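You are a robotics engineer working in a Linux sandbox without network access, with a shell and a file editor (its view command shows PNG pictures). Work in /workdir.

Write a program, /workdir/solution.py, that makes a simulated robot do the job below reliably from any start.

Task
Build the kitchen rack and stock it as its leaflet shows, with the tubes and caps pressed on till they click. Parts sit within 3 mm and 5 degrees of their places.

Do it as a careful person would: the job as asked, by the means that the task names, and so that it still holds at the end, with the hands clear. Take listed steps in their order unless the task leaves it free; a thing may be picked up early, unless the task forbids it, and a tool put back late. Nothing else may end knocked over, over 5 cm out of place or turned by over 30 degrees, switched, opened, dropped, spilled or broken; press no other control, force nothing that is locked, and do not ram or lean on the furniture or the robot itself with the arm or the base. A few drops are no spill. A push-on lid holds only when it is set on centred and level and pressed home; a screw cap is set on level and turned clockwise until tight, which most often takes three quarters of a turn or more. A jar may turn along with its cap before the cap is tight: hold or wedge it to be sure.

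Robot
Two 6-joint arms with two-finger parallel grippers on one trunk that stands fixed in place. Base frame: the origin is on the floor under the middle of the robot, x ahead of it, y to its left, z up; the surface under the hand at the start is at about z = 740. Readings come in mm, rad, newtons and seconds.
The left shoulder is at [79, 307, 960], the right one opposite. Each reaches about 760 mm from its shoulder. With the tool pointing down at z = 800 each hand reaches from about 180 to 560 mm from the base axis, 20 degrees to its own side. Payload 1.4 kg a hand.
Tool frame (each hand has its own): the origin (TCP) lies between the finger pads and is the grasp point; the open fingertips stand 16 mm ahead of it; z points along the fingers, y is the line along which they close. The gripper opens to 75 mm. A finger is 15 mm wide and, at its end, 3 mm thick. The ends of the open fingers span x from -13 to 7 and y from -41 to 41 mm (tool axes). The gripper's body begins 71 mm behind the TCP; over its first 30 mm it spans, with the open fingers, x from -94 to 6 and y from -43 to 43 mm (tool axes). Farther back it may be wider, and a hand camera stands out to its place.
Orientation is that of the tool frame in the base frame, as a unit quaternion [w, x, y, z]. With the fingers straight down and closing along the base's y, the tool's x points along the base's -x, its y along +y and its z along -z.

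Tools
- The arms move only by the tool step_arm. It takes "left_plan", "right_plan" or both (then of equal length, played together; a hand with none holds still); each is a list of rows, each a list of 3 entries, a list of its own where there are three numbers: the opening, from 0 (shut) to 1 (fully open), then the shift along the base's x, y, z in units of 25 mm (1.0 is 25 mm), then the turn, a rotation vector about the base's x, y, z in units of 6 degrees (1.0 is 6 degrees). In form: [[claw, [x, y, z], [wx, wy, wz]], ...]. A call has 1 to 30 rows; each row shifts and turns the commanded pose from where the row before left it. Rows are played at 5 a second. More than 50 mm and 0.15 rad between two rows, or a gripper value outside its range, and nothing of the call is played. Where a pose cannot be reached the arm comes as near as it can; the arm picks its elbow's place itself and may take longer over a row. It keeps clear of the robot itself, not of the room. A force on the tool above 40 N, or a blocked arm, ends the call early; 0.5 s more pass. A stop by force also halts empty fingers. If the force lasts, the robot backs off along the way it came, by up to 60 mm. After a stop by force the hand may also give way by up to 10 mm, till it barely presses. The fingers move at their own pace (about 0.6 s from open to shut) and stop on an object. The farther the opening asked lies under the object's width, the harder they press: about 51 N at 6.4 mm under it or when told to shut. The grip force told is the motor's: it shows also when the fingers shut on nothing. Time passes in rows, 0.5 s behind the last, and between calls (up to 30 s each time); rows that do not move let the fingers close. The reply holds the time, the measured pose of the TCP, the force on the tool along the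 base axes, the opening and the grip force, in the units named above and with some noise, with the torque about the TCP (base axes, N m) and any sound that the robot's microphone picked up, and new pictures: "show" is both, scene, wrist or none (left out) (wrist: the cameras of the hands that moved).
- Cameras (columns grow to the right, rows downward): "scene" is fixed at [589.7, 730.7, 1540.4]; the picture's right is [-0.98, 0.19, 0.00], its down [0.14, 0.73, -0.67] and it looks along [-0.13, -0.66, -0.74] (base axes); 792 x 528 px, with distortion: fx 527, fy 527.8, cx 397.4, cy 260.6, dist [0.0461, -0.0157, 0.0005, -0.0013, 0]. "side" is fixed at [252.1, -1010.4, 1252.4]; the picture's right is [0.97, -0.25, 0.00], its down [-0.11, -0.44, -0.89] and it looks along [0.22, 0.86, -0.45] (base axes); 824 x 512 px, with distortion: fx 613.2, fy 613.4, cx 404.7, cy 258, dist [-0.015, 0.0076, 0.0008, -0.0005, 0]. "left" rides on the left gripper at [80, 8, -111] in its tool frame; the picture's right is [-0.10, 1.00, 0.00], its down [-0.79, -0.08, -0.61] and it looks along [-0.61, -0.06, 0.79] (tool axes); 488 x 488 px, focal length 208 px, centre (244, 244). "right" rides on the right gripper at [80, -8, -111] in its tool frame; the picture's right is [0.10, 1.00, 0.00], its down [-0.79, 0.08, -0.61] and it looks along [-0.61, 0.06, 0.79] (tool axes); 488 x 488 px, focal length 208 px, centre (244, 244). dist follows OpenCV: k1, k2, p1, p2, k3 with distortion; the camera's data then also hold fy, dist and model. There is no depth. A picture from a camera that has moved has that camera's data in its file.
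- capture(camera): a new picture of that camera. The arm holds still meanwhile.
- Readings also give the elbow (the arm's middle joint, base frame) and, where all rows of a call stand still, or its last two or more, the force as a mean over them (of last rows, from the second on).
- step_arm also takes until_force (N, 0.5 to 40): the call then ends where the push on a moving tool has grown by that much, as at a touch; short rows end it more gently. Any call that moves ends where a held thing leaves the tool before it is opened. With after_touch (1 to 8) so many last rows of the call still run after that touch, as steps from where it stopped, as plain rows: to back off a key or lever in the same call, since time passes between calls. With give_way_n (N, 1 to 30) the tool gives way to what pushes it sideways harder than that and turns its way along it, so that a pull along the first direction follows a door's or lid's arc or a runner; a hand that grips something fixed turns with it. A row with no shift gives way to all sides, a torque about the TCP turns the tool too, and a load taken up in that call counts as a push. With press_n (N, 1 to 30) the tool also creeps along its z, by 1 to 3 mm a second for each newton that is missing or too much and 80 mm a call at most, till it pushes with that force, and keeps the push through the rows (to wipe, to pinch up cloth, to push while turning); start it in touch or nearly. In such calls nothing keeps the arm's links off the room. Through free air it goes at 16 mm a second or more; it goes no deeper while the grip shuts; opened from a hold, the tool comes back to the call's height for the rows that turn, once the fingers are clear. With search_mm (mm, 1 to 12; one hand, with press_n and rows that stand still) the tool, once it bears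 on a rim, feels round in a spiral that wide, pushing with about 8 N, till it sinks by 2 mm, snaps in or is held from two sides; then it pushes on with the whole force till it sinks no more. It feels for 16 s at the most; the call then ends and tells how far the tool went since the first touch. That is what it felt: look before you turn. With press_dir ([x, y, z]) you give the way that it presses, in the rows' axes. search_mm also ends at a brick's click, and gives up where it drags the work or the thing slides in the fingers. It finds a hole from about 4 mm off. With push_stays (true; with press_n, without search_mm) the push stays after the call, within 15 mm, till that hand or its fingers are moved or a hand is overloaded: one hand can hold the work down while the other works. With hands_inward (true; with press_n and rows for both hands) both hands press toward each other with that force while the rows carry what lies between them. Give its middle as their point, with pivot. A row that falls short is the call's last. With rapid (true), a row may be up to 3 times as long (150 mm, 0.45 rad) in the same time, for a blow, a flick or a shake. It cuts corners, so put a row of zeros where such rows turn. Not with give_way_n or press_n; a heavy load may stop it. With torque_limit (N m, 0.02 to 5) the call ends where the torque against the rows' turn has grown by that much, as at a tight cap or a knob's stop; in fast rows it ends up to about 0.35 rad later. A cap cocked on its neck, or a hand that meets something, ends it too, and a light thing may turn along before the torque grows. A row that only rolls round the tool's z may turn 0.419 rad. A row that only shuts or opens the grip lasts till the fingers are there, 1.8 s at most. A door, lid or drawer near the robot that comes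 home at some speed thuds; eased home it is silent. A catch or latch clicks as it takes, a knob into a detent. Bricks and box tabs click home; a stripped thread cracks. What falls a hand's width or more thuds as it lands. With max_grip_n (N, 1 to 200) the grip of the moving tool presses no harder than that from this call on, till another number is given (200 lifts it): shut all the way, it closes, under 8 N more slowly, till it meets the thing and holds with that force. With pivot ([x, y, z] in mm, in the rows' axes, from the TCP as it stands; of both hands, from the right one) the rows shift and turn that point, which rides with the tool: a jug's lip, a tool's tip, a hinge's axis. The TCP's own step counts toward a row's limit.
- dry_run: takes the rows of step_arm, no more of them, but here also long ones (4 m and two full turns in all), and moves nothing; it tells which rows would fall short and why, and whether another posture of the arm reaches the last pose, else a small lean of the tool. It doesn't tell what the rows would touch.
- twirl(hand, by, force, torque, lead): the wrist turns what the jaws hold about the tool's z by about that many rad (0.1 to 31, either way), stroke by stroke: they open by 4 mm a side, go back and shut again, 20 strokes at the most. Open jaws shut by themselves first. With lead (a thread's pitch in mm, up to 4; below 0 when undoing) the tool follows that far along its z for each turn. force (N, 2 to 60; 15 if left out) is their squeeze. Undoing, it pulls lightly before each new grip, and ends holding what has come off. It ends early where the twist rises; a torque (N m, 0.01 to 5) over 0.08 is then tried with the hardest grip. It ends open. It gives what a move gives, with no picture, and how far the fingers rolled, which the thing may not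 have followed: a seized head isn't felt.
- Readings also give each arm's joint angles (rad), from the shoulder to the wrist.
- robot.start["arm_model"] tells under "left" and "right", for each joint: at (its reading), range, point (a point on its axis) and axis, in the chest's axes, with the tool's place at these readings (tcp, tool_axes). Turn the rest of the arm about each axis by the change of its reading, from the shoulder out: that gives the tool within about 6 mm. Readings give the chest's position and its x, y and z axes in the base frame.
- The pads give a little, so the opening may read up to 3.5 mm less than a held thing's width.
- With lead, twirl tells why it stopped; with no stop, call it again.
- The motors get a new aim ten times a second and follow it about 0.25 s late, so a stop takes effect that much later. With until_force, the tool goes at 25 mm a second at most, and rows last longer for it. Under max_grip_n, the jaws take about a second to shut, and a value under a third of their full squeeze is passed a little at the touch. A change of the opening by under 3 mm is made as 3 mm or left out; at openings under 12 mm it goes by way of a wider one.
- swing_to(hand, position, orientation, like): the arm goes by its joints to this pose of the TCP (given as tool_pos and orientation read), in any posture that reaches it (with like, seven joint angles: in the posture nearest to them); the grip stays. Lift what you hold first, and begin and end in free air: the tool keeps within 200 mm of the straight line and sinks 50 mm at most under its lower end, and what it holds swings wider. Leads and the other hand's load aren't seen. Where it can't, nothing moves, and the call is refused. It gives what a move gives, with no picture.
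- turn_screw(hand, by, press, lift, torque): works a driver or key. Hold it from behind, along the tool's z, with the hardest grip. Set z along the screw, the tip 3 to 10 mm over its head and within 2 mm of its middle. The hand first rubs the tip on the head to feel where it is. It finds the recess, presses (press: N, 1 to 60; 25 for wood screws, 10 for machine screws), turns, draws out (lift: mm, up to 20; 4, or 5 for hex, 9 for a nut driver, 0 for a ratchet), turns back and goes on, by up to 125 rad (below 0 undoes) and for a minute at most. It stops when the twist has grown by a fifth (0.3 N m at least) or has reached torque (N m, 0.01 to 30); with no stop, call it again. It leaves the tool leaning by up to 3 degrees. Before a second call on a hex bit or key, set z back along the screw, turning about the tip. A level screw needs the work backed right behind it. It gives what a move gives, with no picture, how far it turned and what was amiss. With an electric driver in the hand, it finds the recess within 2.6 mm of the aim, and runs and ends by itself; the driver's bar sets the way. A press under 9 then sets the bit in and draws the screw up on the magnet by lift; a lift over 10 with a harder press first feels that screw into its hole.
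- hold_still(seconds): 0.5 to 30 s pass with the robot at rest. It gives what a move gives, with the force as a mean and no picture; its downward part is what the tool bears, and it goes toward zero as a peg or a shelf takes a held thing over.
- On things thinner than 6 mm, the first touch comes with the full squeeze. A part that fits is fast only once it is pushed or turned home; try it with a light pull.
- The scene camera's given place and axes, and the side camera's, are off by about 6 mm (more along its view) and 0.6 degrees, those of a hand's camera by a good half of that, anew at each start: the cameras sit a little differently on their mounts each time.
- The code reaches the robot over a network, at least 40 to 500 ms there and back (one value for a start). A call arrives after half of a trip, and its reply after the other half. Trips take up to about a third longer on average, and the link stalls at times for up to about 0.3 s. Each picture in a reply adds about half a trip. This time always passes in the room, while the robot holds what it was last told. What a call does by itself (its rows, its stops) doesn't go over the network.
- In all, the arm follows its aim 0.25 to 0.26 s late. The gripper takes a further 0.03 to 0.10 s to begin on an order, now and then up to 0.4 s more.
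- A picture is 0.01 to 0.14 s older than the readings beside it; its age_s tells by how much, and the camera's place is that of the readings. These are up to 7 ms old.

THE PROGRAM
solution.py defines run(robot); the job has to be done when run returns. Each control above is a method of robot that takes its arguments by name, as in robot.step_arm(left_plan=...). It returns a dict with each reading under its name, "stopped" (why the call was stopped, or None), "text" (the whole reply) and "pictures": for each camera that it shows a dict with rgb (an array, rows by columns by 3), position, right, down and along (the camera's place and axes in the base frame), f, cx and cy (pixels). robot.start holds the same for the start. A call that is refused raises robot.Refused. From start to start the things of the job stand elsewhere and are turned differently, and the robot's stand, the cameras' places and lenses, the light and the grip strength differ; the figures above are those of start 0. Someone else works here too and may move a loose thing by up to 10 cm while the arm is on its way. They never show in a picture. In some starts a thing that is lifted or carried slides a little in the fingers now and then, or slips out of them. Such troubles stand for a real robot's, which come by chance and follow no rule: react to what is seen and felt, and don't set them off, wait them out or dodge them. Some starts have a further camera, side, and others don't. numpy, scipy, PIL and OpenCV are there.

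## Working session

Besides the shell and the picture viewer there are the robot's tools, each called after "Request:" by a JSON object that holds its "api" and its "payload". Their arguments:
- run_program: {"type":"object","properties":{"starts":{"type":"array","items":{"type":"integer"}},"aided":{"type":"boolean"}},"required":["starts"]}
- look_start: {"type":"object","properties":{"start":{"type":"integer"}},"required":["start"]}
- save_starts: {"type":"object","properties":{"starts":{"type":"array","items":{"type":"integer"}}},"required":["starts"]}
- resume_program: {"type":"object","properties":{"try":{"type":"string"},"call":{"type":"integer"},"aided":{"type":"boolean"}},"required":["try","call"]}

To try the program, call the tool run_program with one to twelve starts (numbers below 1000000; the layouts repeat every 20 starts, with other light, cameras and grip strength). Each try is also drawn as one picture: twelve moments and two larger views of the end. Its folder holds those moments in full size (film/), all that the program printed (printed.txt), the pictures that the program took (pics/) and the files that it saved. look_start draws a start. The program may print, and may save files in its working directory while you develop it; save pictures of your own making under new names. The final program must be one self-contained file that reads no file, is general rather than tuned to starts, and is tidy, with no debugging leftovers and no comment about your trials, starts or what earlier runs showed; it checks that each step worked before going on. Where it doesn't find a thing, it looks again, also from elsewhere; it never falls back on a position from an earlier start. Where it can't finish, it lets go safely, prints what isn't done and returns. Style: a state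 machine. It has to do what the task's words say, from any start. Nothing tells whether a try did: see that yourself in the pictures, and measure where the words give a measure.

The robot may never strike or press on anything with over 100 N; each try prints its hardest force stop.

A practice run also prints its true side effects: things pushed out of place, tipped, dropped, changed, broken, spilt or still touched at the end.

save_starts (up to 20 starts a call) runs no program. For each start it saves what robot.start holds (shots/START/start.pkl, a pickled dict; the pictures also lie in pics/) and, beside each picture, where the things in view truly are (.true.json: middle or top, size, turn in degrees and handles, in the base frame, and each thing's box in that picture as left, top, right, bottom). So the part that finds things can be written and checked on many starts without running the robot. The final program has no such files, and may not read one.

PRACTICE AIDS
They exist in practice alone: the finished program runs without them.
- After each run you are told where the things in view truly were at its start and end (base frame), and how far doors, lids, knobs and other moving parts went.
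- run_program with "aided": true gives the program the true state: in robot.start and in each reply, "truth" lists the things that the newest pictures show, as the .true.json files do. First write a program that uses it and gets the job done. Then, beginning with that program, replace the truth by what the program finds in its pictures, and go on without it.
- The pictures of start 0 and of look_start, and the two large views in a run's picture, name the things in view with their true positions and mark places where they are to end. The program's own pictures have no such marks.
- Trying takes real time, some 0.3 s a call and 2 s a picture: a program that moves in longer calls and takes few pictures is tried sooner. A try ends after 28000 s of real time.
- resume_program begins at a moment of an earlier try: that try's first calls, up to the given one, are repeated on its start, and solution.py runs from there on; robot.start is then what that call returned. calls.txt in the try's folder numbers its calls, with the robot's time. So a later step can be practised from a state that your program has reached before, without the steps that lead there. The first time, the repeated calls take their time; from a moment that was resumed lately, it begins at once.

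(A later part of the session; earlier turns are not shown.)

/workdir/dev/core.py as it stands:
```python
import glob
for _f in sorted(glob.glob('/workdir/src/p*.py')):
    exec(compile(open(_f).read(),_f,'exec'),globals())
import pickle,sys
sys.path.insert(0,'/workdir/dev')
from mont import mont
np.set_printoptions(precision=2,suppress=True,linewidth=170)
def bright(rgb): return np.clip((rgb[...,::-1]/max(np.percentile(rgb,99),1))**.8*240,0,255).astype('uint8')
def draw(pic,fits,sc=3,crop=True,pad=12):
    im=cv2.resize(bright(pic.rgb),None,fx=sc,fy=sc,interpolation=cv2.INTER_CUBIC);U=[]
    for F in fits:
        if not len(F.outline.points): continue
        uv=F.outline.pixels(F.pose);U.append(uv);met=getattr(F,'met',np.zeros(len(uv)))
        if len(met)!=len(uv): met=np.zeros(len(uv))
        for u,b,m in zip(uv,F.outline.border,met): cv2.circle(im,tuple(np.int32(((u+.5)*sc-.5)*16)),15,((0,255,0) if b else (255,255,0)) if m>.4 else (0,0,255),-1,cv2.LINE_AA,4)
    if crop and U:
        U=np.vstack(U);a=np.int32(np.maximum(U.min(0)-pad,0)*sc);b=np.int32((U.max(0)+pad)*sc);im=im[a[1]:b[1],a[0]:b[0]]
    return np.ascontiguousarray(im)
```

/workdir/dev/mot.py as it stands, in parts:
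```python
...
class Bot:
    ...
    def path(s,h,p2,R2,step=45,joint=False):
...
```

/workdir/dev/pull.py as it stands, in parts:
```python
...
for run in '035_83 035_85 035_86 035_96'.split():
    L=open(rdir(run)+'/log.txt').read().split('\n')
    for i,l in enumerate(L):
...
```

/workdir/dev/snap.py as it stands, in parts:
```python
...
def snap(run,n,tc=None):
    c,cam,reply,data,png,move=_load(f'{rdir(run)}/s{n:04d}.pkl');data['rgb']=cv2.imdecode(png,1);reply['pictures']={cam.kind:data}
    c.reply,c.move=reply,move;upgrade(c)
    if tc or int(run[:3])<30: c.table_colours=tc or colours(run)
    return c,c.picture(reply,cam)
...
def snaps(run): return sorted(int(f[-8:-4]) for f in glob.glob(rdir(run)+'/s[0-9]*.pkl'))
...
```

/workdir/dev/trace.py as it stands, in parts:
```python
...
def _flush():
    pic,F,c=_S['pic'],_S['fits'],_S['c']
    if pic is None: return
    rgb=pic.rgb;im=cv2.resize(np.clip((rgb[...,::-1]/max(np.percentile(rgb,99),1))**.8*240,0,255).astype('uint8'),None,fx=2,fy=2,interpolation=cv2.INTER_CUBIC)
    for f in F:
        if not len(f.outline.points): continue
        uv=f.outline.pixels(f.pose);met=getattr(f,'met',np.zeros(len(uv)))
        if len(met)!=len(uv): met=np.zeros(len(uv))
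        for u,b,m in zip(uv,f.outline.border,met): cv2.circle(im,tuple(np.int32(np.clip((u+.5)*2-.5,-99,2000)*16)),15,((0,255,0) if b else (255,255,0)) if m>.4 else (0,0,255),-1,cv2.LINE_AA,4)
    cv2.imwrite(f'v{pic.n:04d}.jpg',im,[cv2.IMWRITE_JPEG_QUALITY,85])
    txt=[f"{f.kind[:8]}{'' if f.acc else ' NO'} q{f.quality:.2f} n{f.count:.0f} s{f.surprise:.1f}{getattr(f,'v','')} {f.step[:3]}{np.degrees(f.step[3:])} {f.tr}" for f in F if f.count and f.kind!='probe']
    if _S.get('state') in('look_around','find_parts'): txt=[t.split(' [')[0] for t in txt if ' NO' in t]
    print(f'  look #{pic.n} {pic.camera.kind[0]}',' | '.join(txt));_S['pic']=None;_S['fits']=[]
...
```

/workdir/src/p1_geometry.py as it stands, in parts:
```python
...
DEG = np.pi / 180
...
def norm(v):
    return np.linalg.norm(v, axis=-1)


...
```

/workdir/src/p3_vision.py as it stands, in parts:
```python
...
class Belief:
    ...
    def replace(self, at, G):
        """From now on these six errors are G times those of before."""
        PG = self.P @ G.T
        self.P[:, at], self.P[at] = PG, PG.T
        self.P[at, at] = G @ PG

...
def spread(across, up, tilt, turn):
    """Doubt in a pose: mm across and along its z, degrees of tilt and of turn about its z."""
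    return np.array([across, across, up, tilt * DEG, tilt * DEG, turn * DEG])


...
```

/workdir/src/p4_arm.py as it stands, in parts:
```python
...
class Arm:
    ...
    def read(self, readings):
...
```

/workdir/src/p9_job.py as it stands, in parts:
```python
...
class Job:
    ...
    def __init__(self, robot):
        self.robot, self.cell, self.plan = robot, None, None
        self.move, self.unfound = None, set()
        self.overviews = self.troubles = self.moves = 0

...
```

View /tmp/v.png

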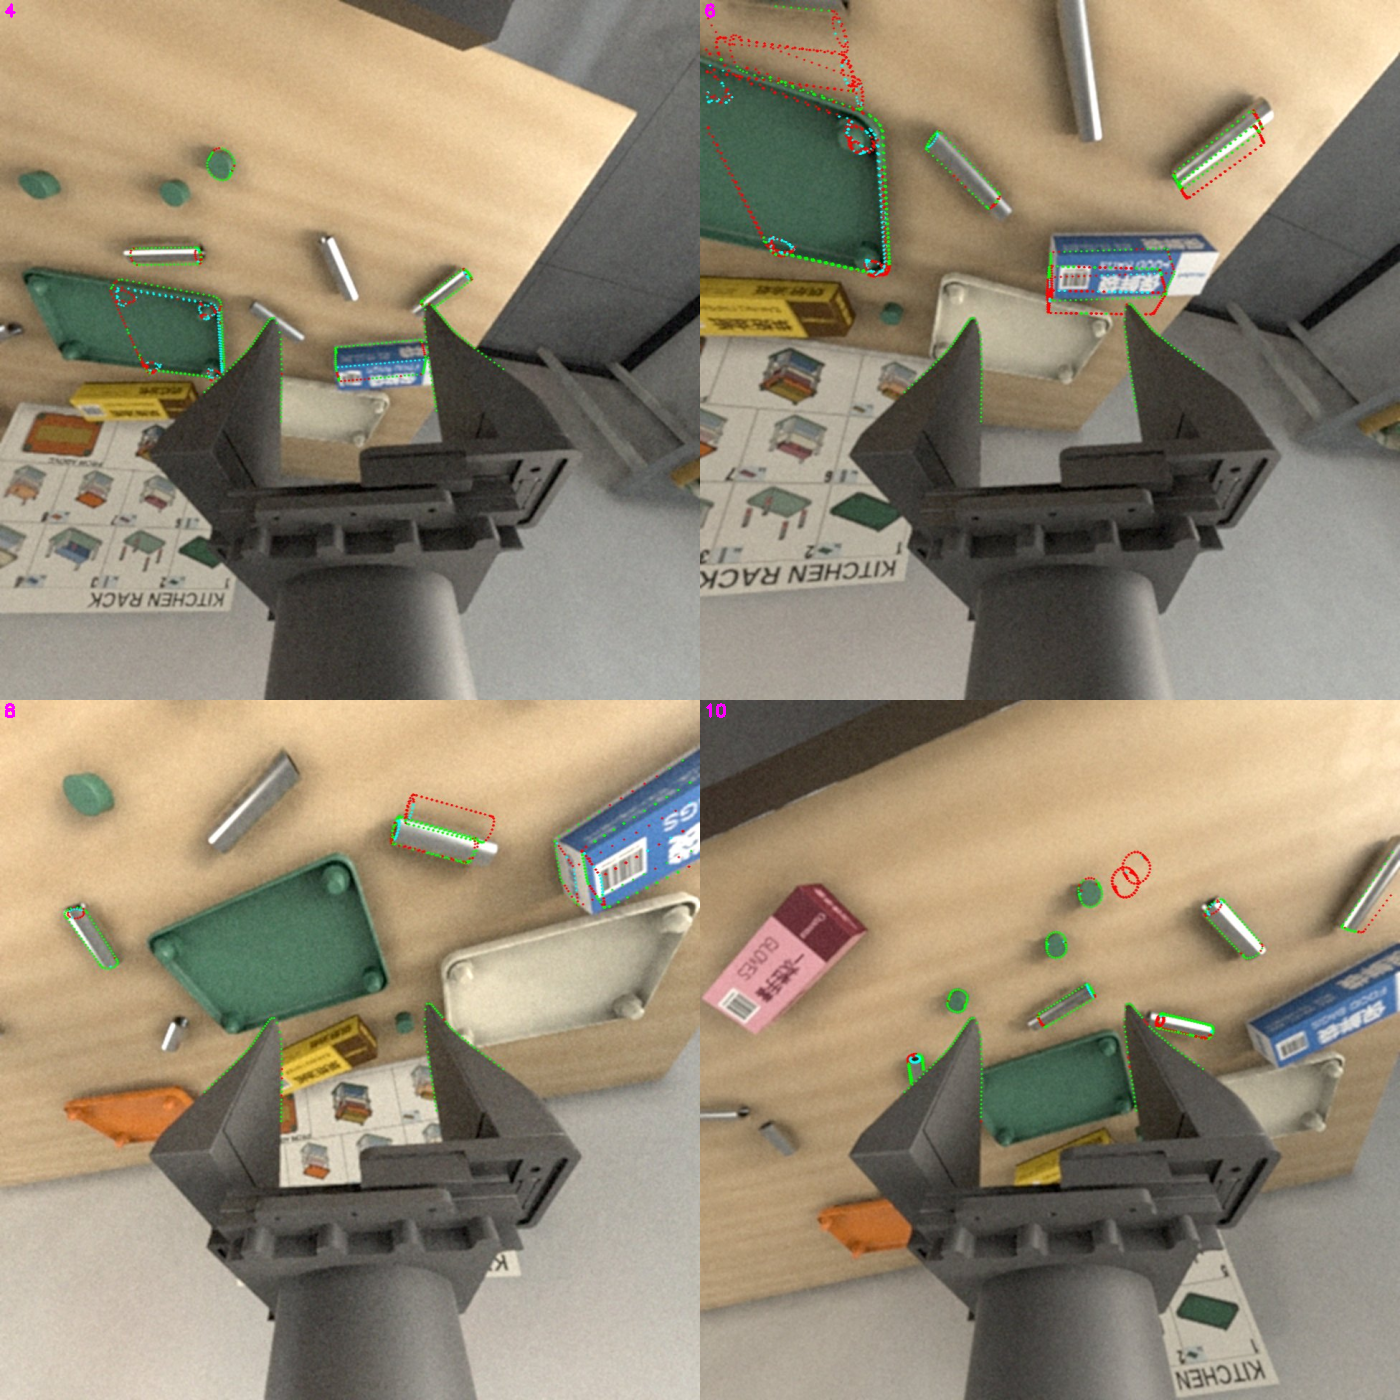

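```bash
cd /workdir/dev; cat > ovs.py <<E
from snap import *
import re
for d in sorted(glob.glob('/workdir/runs/03[0-9]_start*')):
    run=d.split('/')[-1].replace('start','')
    if not os.path.exists(d+'/log.txt') if (os:=__import__('os')) else 0: continue
    L=open(d+'/log.txt').read();m=re.findall(r'== #(\d+) \S+ find_parts',L);k=re.findall(r'== #(\d+) \S+ choose',L)
    if not m or not k or not snaps(run): continue
    n=[s for s in snaps(run) if s>int(m[0])][0];c,p=snap(run,n);x=c.belief.x
    n2=[s for s in snaps(run) if s>int(k[0])][0];c2,p=snap(run,n2)
    z=[np.r_[(x[a.offsets]/DEG-(0,.4,0,0,0,0))/(1,1,1,2,2,2),(x[a.footing]-(0,0,0,0,-.6*DEG,0))/spread(6,4,.6,.3),x[a.waves]/(.5*DEG)] for a in c.arms]
    print(run,'overviews',L.count(' look_around'),'parts',len(c.parts),'sure',sum(p.sure for p in c.parts),'sight',sum(p.sightings for p in c.parts),'loss',c.losses,c2.losses,'chi',[round(norm(v),1) for v in z],'looks',sum(int(m[0])<s<=int(k[0]) for s in snaps(run)))
E
python3 ovs.py | sed 's/np.float64//g'
```

```text
Traceback (most recent call last):
  File "/workdir/dev/ovs.py", line 11, in <module>
    print(run,'overviews',L.count(' look_around'),'parts',len(c.parts),'sure',sum(p.sure for p in c.parts),'sight',sum(p.sightings for p in c.parts),'loss',c.losses,c2.losses,'chi',[round(norm(v),1) for v in z],'looks',sum(int(m[0])<s<=int(k[0]) for s in snaps(run)))
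                                                                                                                                                            ^^^^^^^^
AttributeError: 'Handler' object has no attribute 'losses'. Did you mean: 'loose'?
```

```bash
cd /workdir; wc -l src/*; ls dev | head -100; df -h /workdir | tail -1; cat build.sh
```

```text
   163 src/p1_geometry.py
   248 src/p2_shapes.py
   335 src/p3_vision.py
   188 src/p3z_finding.py
    99 src/p4_arm.py
   109 src/p5_space.py
   188 src/p6_cell.py
   333 src/p6z_scout.py
   173 src/p7_plan.py
   311 src/p7z_planner.py
   259 src/p8_skills.py
   125 src/p9_job.py
  2531 total
R.txt
__pycache__
ba0.py
bal.py
cal0.py
cal1.py
cal2.py
calib.py
cb.py
col0.py
core.py
cov0.py
d70.py
det0.py
det1.py
det10.py
det2.py
det3.py
det4.py
det5.py
det6.py
det7.py
det8.py
det9.py
ed.py
ekf0.py
ev.sh
f.sh
fal0.py
fal1.py
fe.py
fing.py
fing2.py
first.py
fit0.py
fric0.py
held.pkl
kin.py
lab.py
len0.py
lg.sh
lu.py
mont.py
mot.py
ov.py
ovs.py
plan0.py
pt.py
pull.py
reach0.py
reach1.py
reach2.py
rt.py
sb.py
sb.sh
sb2.py
sb3.py
sh.py
sim0.py
sim1.py
sim2.py
sim3.py
sim4.py
sim5.py
sim6.py
site0.py
sl.py
sl2.py
smoke.py
snap.py
snaps.py
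sr.py
sv.py
t1.py
t2.py
t3.py
t4.py
t63.py
tr.sh
trace.py
tri.py
truth.py
v0.py
variants.py
vv.py
y0.py
y1.py
y2.py
/dev/vda        252G   50G   32G  61% /
#!/bin/bash
cd /workdir; python3 - "$@" <<'P'
import glob,sys
s='\n\n\n'.join(open(f).read().strip('\n') for f in sorted(glob.glob('src/p*.py')))+'\n'
if 'dev' in sys.argv: s+=open('dev/trace.py').read()
compile(s,'s','exec');open('solution.py','w').write(s);print(len(s.split('\n')),'lines')
P
```

```bash
cd /workdir; cat src/p6z_scout.py
```

```text
# ---------------------------------------------------------------- keeping track of the parts

STOCK = {"base": 1, "orange shelf": 1, "pink box": 1, "blue box": 1, "yellow box": 1, "beige shelf": 1,
         "cap": 4, "long tube": 4, "short tube": 4}
UNKNOWN = (300, 60)
OVERVIEWS = [(300, 380, 20, 10), (480, 380, 25, 22), (500, 230, -20, 25), (320, 180, -15, 8)]
CAP_OVER = shift(z=CAP_HEIGHT) @ spin(0, np.pi)


class Part(Thing):
    """A part of the job. Its evidence tells that a tube is a long one, or that a cap's mouth is where it is taken to be."""

    def __init__(self, belief, kind, pose, doubt, evidence):
        super().__init__(belief, kind, SHAPES[kind], pose, doubt)
        self.sightings, self.evidence = 1, evidence

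    @property
    def sure(self):
        return self.sightings >= 2 and (abs(self.evidence) > 1.1 or not self.shape.small)

    @property
    def middle(self):
        return apply(self.pose, self.shape.middle[None])[0]

    @property
    def upright(self):
        return bool(abs(self.pose[2, 2]) > 0.7)

    @property
    def raised(self):
        """Whether it lies on something other than the table."""
        rest = min(ways_to_lie(self.kind), key=lambda way: abs(way[2, 2] - self.upright))
        return bool(self.middle[2] > apply(rest, self.shape.middle[None])[0, 2] + 3.5)


class Scout(Cell):
    """Finds the parts on the table, and finds them again when they have moved or fallen."""

    def __init__(self, robot):
        super().__init__(robot)
        self.bare, self.lost, self.losses = np.zeros(TABLE_GRID.shape[:2]), {}, 0
        self.probe = Thing(self.belief, "probe", None, frame(), np.ones(6))
        for arm in self.arms:
            self.measure(self.picture(robot.start, arm.camera), arm.fingers)

    @property
    def loose(self):
        return [p for p in self.parts if p.parent is None]

    @property
    def rack(self):
        return next(p for p in self.parts if p.kind == "base")

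    @property
    def hands(self):
        return [arm.fingers for arm in self.arms]

    def carried_by(self, tray):
        return [p for p in self.parts if p.parent is tray]

    def lacking(self):
        return [kind for kind, n in STOCK.items() if sum(p.kind == kind and p.sure for p in self.parts) < n]

    def lose(self, part):
        """Notes where a part was last known; till it has been sought, the arms keep well above that place."""
        self.parts.remove(part)
        self.losses += 1
        terrain = Terrain(self.solids(), part.shape, part.middle)
        top = terrain.height(terrain.place + around(24) * np.arange(0, 100, 8)[:, None, None]).max()
        self.lost.setdefault(part.kind, terrain.place + Z * top)
        if part.parent is not None:
            self.unsafe.append((slab(130, 130, 55), frame(p=terrain.place + Z * top)))

    def colours(self, picture, kind, but=None):
        """Other things are left out of the rating, unless they lie behind the part."""
        def behind(thing):
            eye, target = apply(inverse(thing.pose), np.array([picture.camera.place, but.middle]))
            return norm(target - eye) < thing.shape.depth(eye, unit(target - eye)[None])[0] < np.inf

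        others = [p for p in self.parts if p is not but and not (but and but.raised and behind(p))]
        return Colours(picture, kind, picture.covered(others + self.hands))

    def review(self, picture, part):
        """Checks a loose part against a picture: True if it is seen, False if it is gone, None if that can't be told."""
        if norm(part.place - picture.camera.place) > 650 or self.carried_by(part):
            return None
        fit = self.fit(picture, part, [Slip(lying_doubt(part.kind, part.pose, 10, 8, *(4, 4) * part.raised), 0.12)])
        if fit.count == 0:
            return None
        verdict = self.colours(picture, part.kind, part).judge(picture.camera.pose @ fit.pose)
        mirrors = part.shape.shiny and part.raised
        if fit.good and (mirrors or verdict.filled > (0.45, 0.2, 0.08)[part.sure + int(fit.quality > 0.65)]):
            fit.accept()
            part.sightings = min(part.sightings + (verdict.in_view > 0.5), 3)
            if part.shape.small and verdict.in_view > 0.75 and abs(part.evidence) < 2.5:
                (self.weigh_mouth if part.kind == "cap" else self.weigh_length)(picture, part)
            return True
        if verdict.in_view < 0.7 or (part.sure and fit.quality > (0.35 if verdict.filled > 0.2 else 0.55)):
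            return None
        part.sightings = min(part.sightings - 1, 1)
        if part.sightings <= 0 or verdict.filled < 0.2:
            self.lose(part)
        return False

    def weigh_length(self, picture, tube):
        """Adds what the colours and the edges at a tube's ends tell of its length."""
        vote, poses = self.colours(picture, tube.kind, tube).tube_lengths(tube.pose)
        vote = 0.6 * (vote - 0.15)
        for sign, (kind, pose) in zip((1, -1), poses.items()):
            fit = Fit(picture, self.probe_at(kind, pose, lying_doubt(kind, pose, 3, 3)), self.screens(tube))
            for end in (1, -1) if fit.count else ():
                weight = fit.outline.weight * (end * fit.outline.points[:, 2] > SHAPES[kind].high[2] - 0.01)
                vote += sign * 1.3 * weight @ (fit.met - 0.4) / max(weight.sum(), 2)
        tube.evidence += np.clip(vote, -1, 1)
        kind = "long tube" if tube.evidence > 0 else "short tube"
        if kind != tube.kind:
            tube.kind, tube.shape = kind, SHAPES[kind]
            tube.put(poses[kind], lying_doubt(kind, poses[kind], *UNKNOWN))
            self.first_fit(picture, tube).accept()

    def weigh_mouth(self, picture, cap):
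        """Adds what a cap's nearer end tells of the way round that it lies: its mouth is dark within."""
        pose = inverse(picture.camera.pose) @ cap.pose
        facing = unit(inverse(pose)[:3, 3] - cap.shape.middle)[2]
        if abs(facing) > 0.45:
            end = Z * CAP_HEIGHT * (facing > 0)
            inner, outer = (picture.lookup(picture.light, apply(pose, end + around(12) * r)).mean() for r in (4, 10))
            cap.evidence += np.sign(facing) * np.clip((inner / outer - 0.87) / 0.1, -1, 1)
        if cap.evidence < 0:
            cap.local, cap.evidence = cap.local @ CAP_OVER, -cap.evidence
            self.belief.replace(cap.at, self.belief.columns(cap.at, adjoint(inverse(CAP_OVER))))

    def probe_at(self, kind, pose, doubt):
        self.probe.shape = SHAPES[kind]
        self.probe.put(pose, doubt)
        return self.probe

    def first_fit(self, picture, thing):
        return Fit(picture, thing, self.screens(thing), roughly_there=True)

    def take_up(self, picture, kind, pose, doubt, evidence):
        part = Part(self.belief, kind, pose, doubt, evidence)
        self.parts.append(part)
        self.first_fit(picture, part).accept()
        return part

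    def discover(self, picture, kind, rest, odd):
        """Takes up the parts of a kind that lie in this way on the table and are not yet known."""
        colours, small = self.colours(picture, kind), SHAPES[kind].small
        for pose in guesses(colours, rest, 12 if small else 3):
            if Space(self.solids()).gaps(apply(pose, colours.shape.middle[None]), 0)[0] < 6:
                continue
            if family(kind) == "tube":
                vote, poses = colours.tube_lengths(pose)
                kind = "long tube" if vote > 0 else "short tube"
                pose = poses[kind]
            doubt = lying_doubt(kind, pose, *UNKNOWN)
            fit = self.first_fit(picture, self.probe_at(kind, pose, doubt))
            verdict = self.colours(picture, kind).judge(picture.camera.pose @ fit.pose)
            if small:
                stands_out = verdict.worst_border > 0.35 or (kind != "cap" and fit.quality > 0.75 and verdict.worst_border > 0.08)
                found = fit.quality > (0.72 if kind == "cap" else 0.5) and verdict.filled > 0.55 and stands_out
            else:
                found = fit.quality > 0.68 and verdict.worst_filled > 0.5
            if found and verdict.in_view > (0.75 if small else 0.55):
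                part = self.take_up(picture, kind, pose, doubt, 2.5 * (kind == "cap" and not odd))
                if family(kind) == "tube":
                    self.weigh_length(picture, part)
                if not small:
                    break

    def discover_fallen(self, picture, kind, place):
        """Takes up a part that fell near a place, however it lies or leans on what is there."""
        shape, known, found = SHAPES[kind], Space(self.solids()), []
        terrain = Terrain(self.solids(), shape, place)
        covered = picture.covered([p for p in self.parts if p.kind == "cap"] + self.hands)
        if shape.shiny:
            rater = Contours(picture, kind, covered | self.known_edges(picture))
        else:
            rater = Colours(picture, kind, covered, anywhere=True)
        for rest, lean in itertools.product(ways_to_lie(kind), (0, 12)):
            for pose in guesses(rater, rest, 10, terrain, lean * DEG) if not (lean and shape.small and rest[2, 2] > 0.5) else ():
                doubt = lying_doubt(kind, pose, *UNKNOWN, 2 + lean, 0.5 + lean)
                for _ in range(2):
                    start, fit = pose, self.first_fit(picture, self.probe_at(kind, pose, doubt))
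                    pose = picture.camera.pose @ fit.pose
                sunk = (terrain.lower(pose) - pose)[2, 3]
                if fit.count > shape.radius / 4 + 12 and sunk > -12 and clearance(known, shape, pose) > -7:
                    found.append((fit.quality - lean / 200, rater.rate(pose[None])[0], start, doubt))
        for quality, rating, pose, doubt in sorted(found, key=lambda each: -each[0] - each[1]):
            if quality > least_quality(kind) + 0.15 and rating > 0.25:
                return self.take_up(picture, kind, pose, doubt, {"long tube": 3, "short tube": -3}.get(kind, 0))

    def known_edges(self, picture):
        """The pixels at which the known parts have their edges."""
        mask, to_camera = np.zeros(picture.light.shape, np.uint8), inverse(picture.camera.pose)
        for part in self.parts:
            pose = to_camera @ part.pose
            outline = Outline(picture, part.shape, pose, [(shape, to_camera @ at) for shape, at in self.screens(part)])
            along = outline.normal[:, ::-1] * (1, -1) * outline.half[:, None] * 1.3
            cv2.polylines(mask, np.int32(np.stack([outline.pixels(pose) + s * along for s in (1, -1)], 1) + 0.5), False, 1, 4)
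        return mask > 0

    def best_matches(self, picture):
        """The loose parts that together fit a picture best; one false first match would mislead a camera that is in doubt."""
        def chain(parts):
            score, matched = 0, []
            with self.belief.on_trial():
                for part in parts:
                    fit = self.fit(picture, part)
                    if fit.good and fit.quality > 0.6:
                        fit.accept()
                        score += (fit.quality - 0.4) * fit.count ** 0.5 - 0.05 * fit.surprise ** 2
                        matched.append(part)
            return score, matched

        counts = {p: self.fit(picture, p).count for p in self.loose if norm(p.place - picture.camera.place) < 650}
        near = sorted((p for p in counts if counts[p] > 0), key=lambda p: -counts[p])
        best = (0, [])
        for first in near[:8]:
            if len(best[1]) < max(3, 0.7 * len(near)):
                best = max(best, chain([first] + [p for p in near if p is not first]), key=lambda each: each[0])
        return best[1]

    def scan(self, picture, odd=False, first=()):
        """Takes in all that a picture shows of the table; odd also looks for parts that have fallen."""
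        for part in dict.fromkeys([*first, *sorted(self.loose, key=lambda p: (not p.sure, -p.shape.radius))]):
            self.review(picture, part)
        picture.silhouettes.clear()
        for kind, place in self.lost.items():
            if odd and sum(p.kind == kind for p in self.parts) < STOCK[kind]:
                self.discover_fallen(picture, kind, place)
        for kind in dict.fromkeys(k.replace("long", "short") for k in self.lacking()):
            for rest in ways_to_lie(kind)[:None if odd else 1]:
                self.discover(picture, kind, rest, odd)
        local = apply(inverse(picture.camera.pose), TABLE_GRID)
        clear = picture.wood * ~picture.covered(self.hands)
        self.bare = np.maximum(self.bare, picture.lookup(clear, local) * (norm(local) < 800))

    def inspect(self, target, distance, odd=False, toward=None):
        """Scans a picture of a place, taken along the given way or from a side that is chosen by chance."""
        toward = aimed(self.rng.uniform(0, 2 * np.pi), 20 * DEG)[:3, 2] if toward is None else toward
        for arm in sorted(self.arms, key=lambda arm: -arm.side * (target[1] + self.rng.normal() * 50)):
            with contextlib.suppress(Trouble):
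                return self.scan(self.view(arm, target, distance, toward), odd)

    def examine(self, part):
        """Takes a closer look at a part; a cap that lies on its side is seen from one of its ends."""
        if part.kind == "cap" and not part.upright:
            self.inspect(part.middle, 250, toward=part.pose[:3, 2] * self.rng.choice((-1, 1)) - Z)
        else:
            self.inspect(part.middle, 290)

    def overview(self, first):
        """Scans the whole table from above, from one arm's end to the other's; False if the pictures disagree."""
        self.play(first, hold=1)
        for arm, views in (first, OVERVIEWS), (self.other(first), OVERVIEWS[::-1]):
            for x, y, azimuth, tilt in views:
                with contextlib.suppress(Trouble):
                    self.park(self.other(arm))
                    self.travel(arm, shift(x, y * arm.side, 1005) @ aimed(azimuth * arm.side * DEG, tilt * DEG))
                    picture = self.look(arm)
                    self.measure(picture, arm.fingers)
                    self.scan(picture, first=self.best_matches(picture))
        return self.losses <= 3

    def survey(self):
        """Looks again, and from elsewhere, until every part is known for sure."""
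        places = [np.array([x, y, TABLE_Z]) for y in (420, 150, -420, -150) for x in (360, 620)]
        asked = collections.Counter()
        for _ in range(32):
            lacking = [family(kind) for kind in self.lacking()]
            if not lacking:
                break
            for kind in "long tube", "short tube":
                tubes = [p for p in self.loose if p.kind == kind and p.sure]
                if sum(p.kind == kind and p.sure for p in self.parts) > STOCK[kind] and "tube" in lacking:
                    min(tubes, key=lambda p: abs(p.evidence)).evidence *= 0.1
            unsure = [p for p in self.loose if not p.sure and family(p.kind) in lacking]
            lost = [kind for kind in self.lost if family(kind) in lacking and asked[kind] < 5 + asked["table"] // 2]
            if unsure and asked[unsure[0]] >= 5:
                self.parts.remove(unsure[0])
            elif unsure:
                asked[unsure[0]] += 1
                self.examine(unsure[0])
            elif lost:
                aside = self.rng.normal(size=3) * (20, 20, 0) * min(asked[lost[0]], 3)
                asked[lost[0]] += 1
                self.inspect(self.lost[lost[0]] + aside, 280 if SHAPES[lost[0]].small else 330, odd=True)
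            else:
                asked["table"] += 1
                self.inspect(places[asked["table"] % len(places)] + self.rng.normal(size=3) * (40, 60, 0), 330, odd=True)
        self.lost, self.unsafe = {kind: place for kind, place in self.lost.items() if kind in self.lacking()}, []
        for part in self.loose:
            if not part.sure and part.kind not in self.lacking():
                self.parts.remove(part)

    def relocate(self, picture, thing, whole, poses, doubt):
        """Tries poses of a whole for the one at which a thing on it best fits a picture; False if none does."""
        def fit_at(pose):
            whole.put(pose, doubt)
            return Fit(picture, thing, self.screens(thing))

        fit = fit_at(poses[np.argmax([(fit.quality - 0.4) * fit.count for fit in map(fit_at, poses)])])
        found = fit.count > thing.shape.radius / 3 and fit.quality > least_quality(thing.kind) + 0.15
        if found:
            fit.accept()
        else:
            whole.put(poses[0], doubt)
        return found

    def find_rack(self):
        """Seeks the rack around where it stood, by the edges of its top tray; a bare base is checked like any loose part."""
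        trays = [p for p in self.parts if family(p.kind) == "shelf" and p.parent is not None]
        if any(p.parent is not None for p in self.parts):
            tray, offsets = max([self.rack, *trays], key=lambda p: p.place[2]), itertools.product(range(-120, 121, 30), repeat=2)
            poses = [moved(self.rack.local, (*offset, 0)) for offset in sorted(offsets, key=np.linalg.norm)]
            for arm in sorted(self.arms, key=lambda arm: -arm.side * tray.place[1]):
                with contextlib.suppress(Trouble):
                    if self.relocate(self.view(arm, tray.middle, 300, -Z), tray, self.rack, poses, spread(12, 0.2, 0.05, 10)):
                        break
        elif "base" not in self.lacking():
            self.rack.sightings = 1
        self.bumped = False

    def map_table(self):
        """Works out how far each place is from where the table has not been seen, and from where something may stand."""
        covered = Space(self.solids()).gaps(TABLE_GRID + 14 * Z, 0) < 12
        self.bare = np.maximum(self.bare, covered)
        doubtful = cv2.morphologyEx(cv2.medianBlur(np.uint8(self.bare < 0.6), 5), cv2.MORPH_OPEN, np.ones((7, 7), np.uint8)) > 0
        self.to_edge = distance_transform_edt(~doubtful) * GRID_STEP
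        far = doubtful & ((TABLE_GRID[..., 0] > 600) | (np.abs(TABLE_GRID[..., 1]) > 680))
        self.to_unseen = (distance_transform_edt(~far) - distance_transform_edt(far)) * GRID_STEP + 20
```

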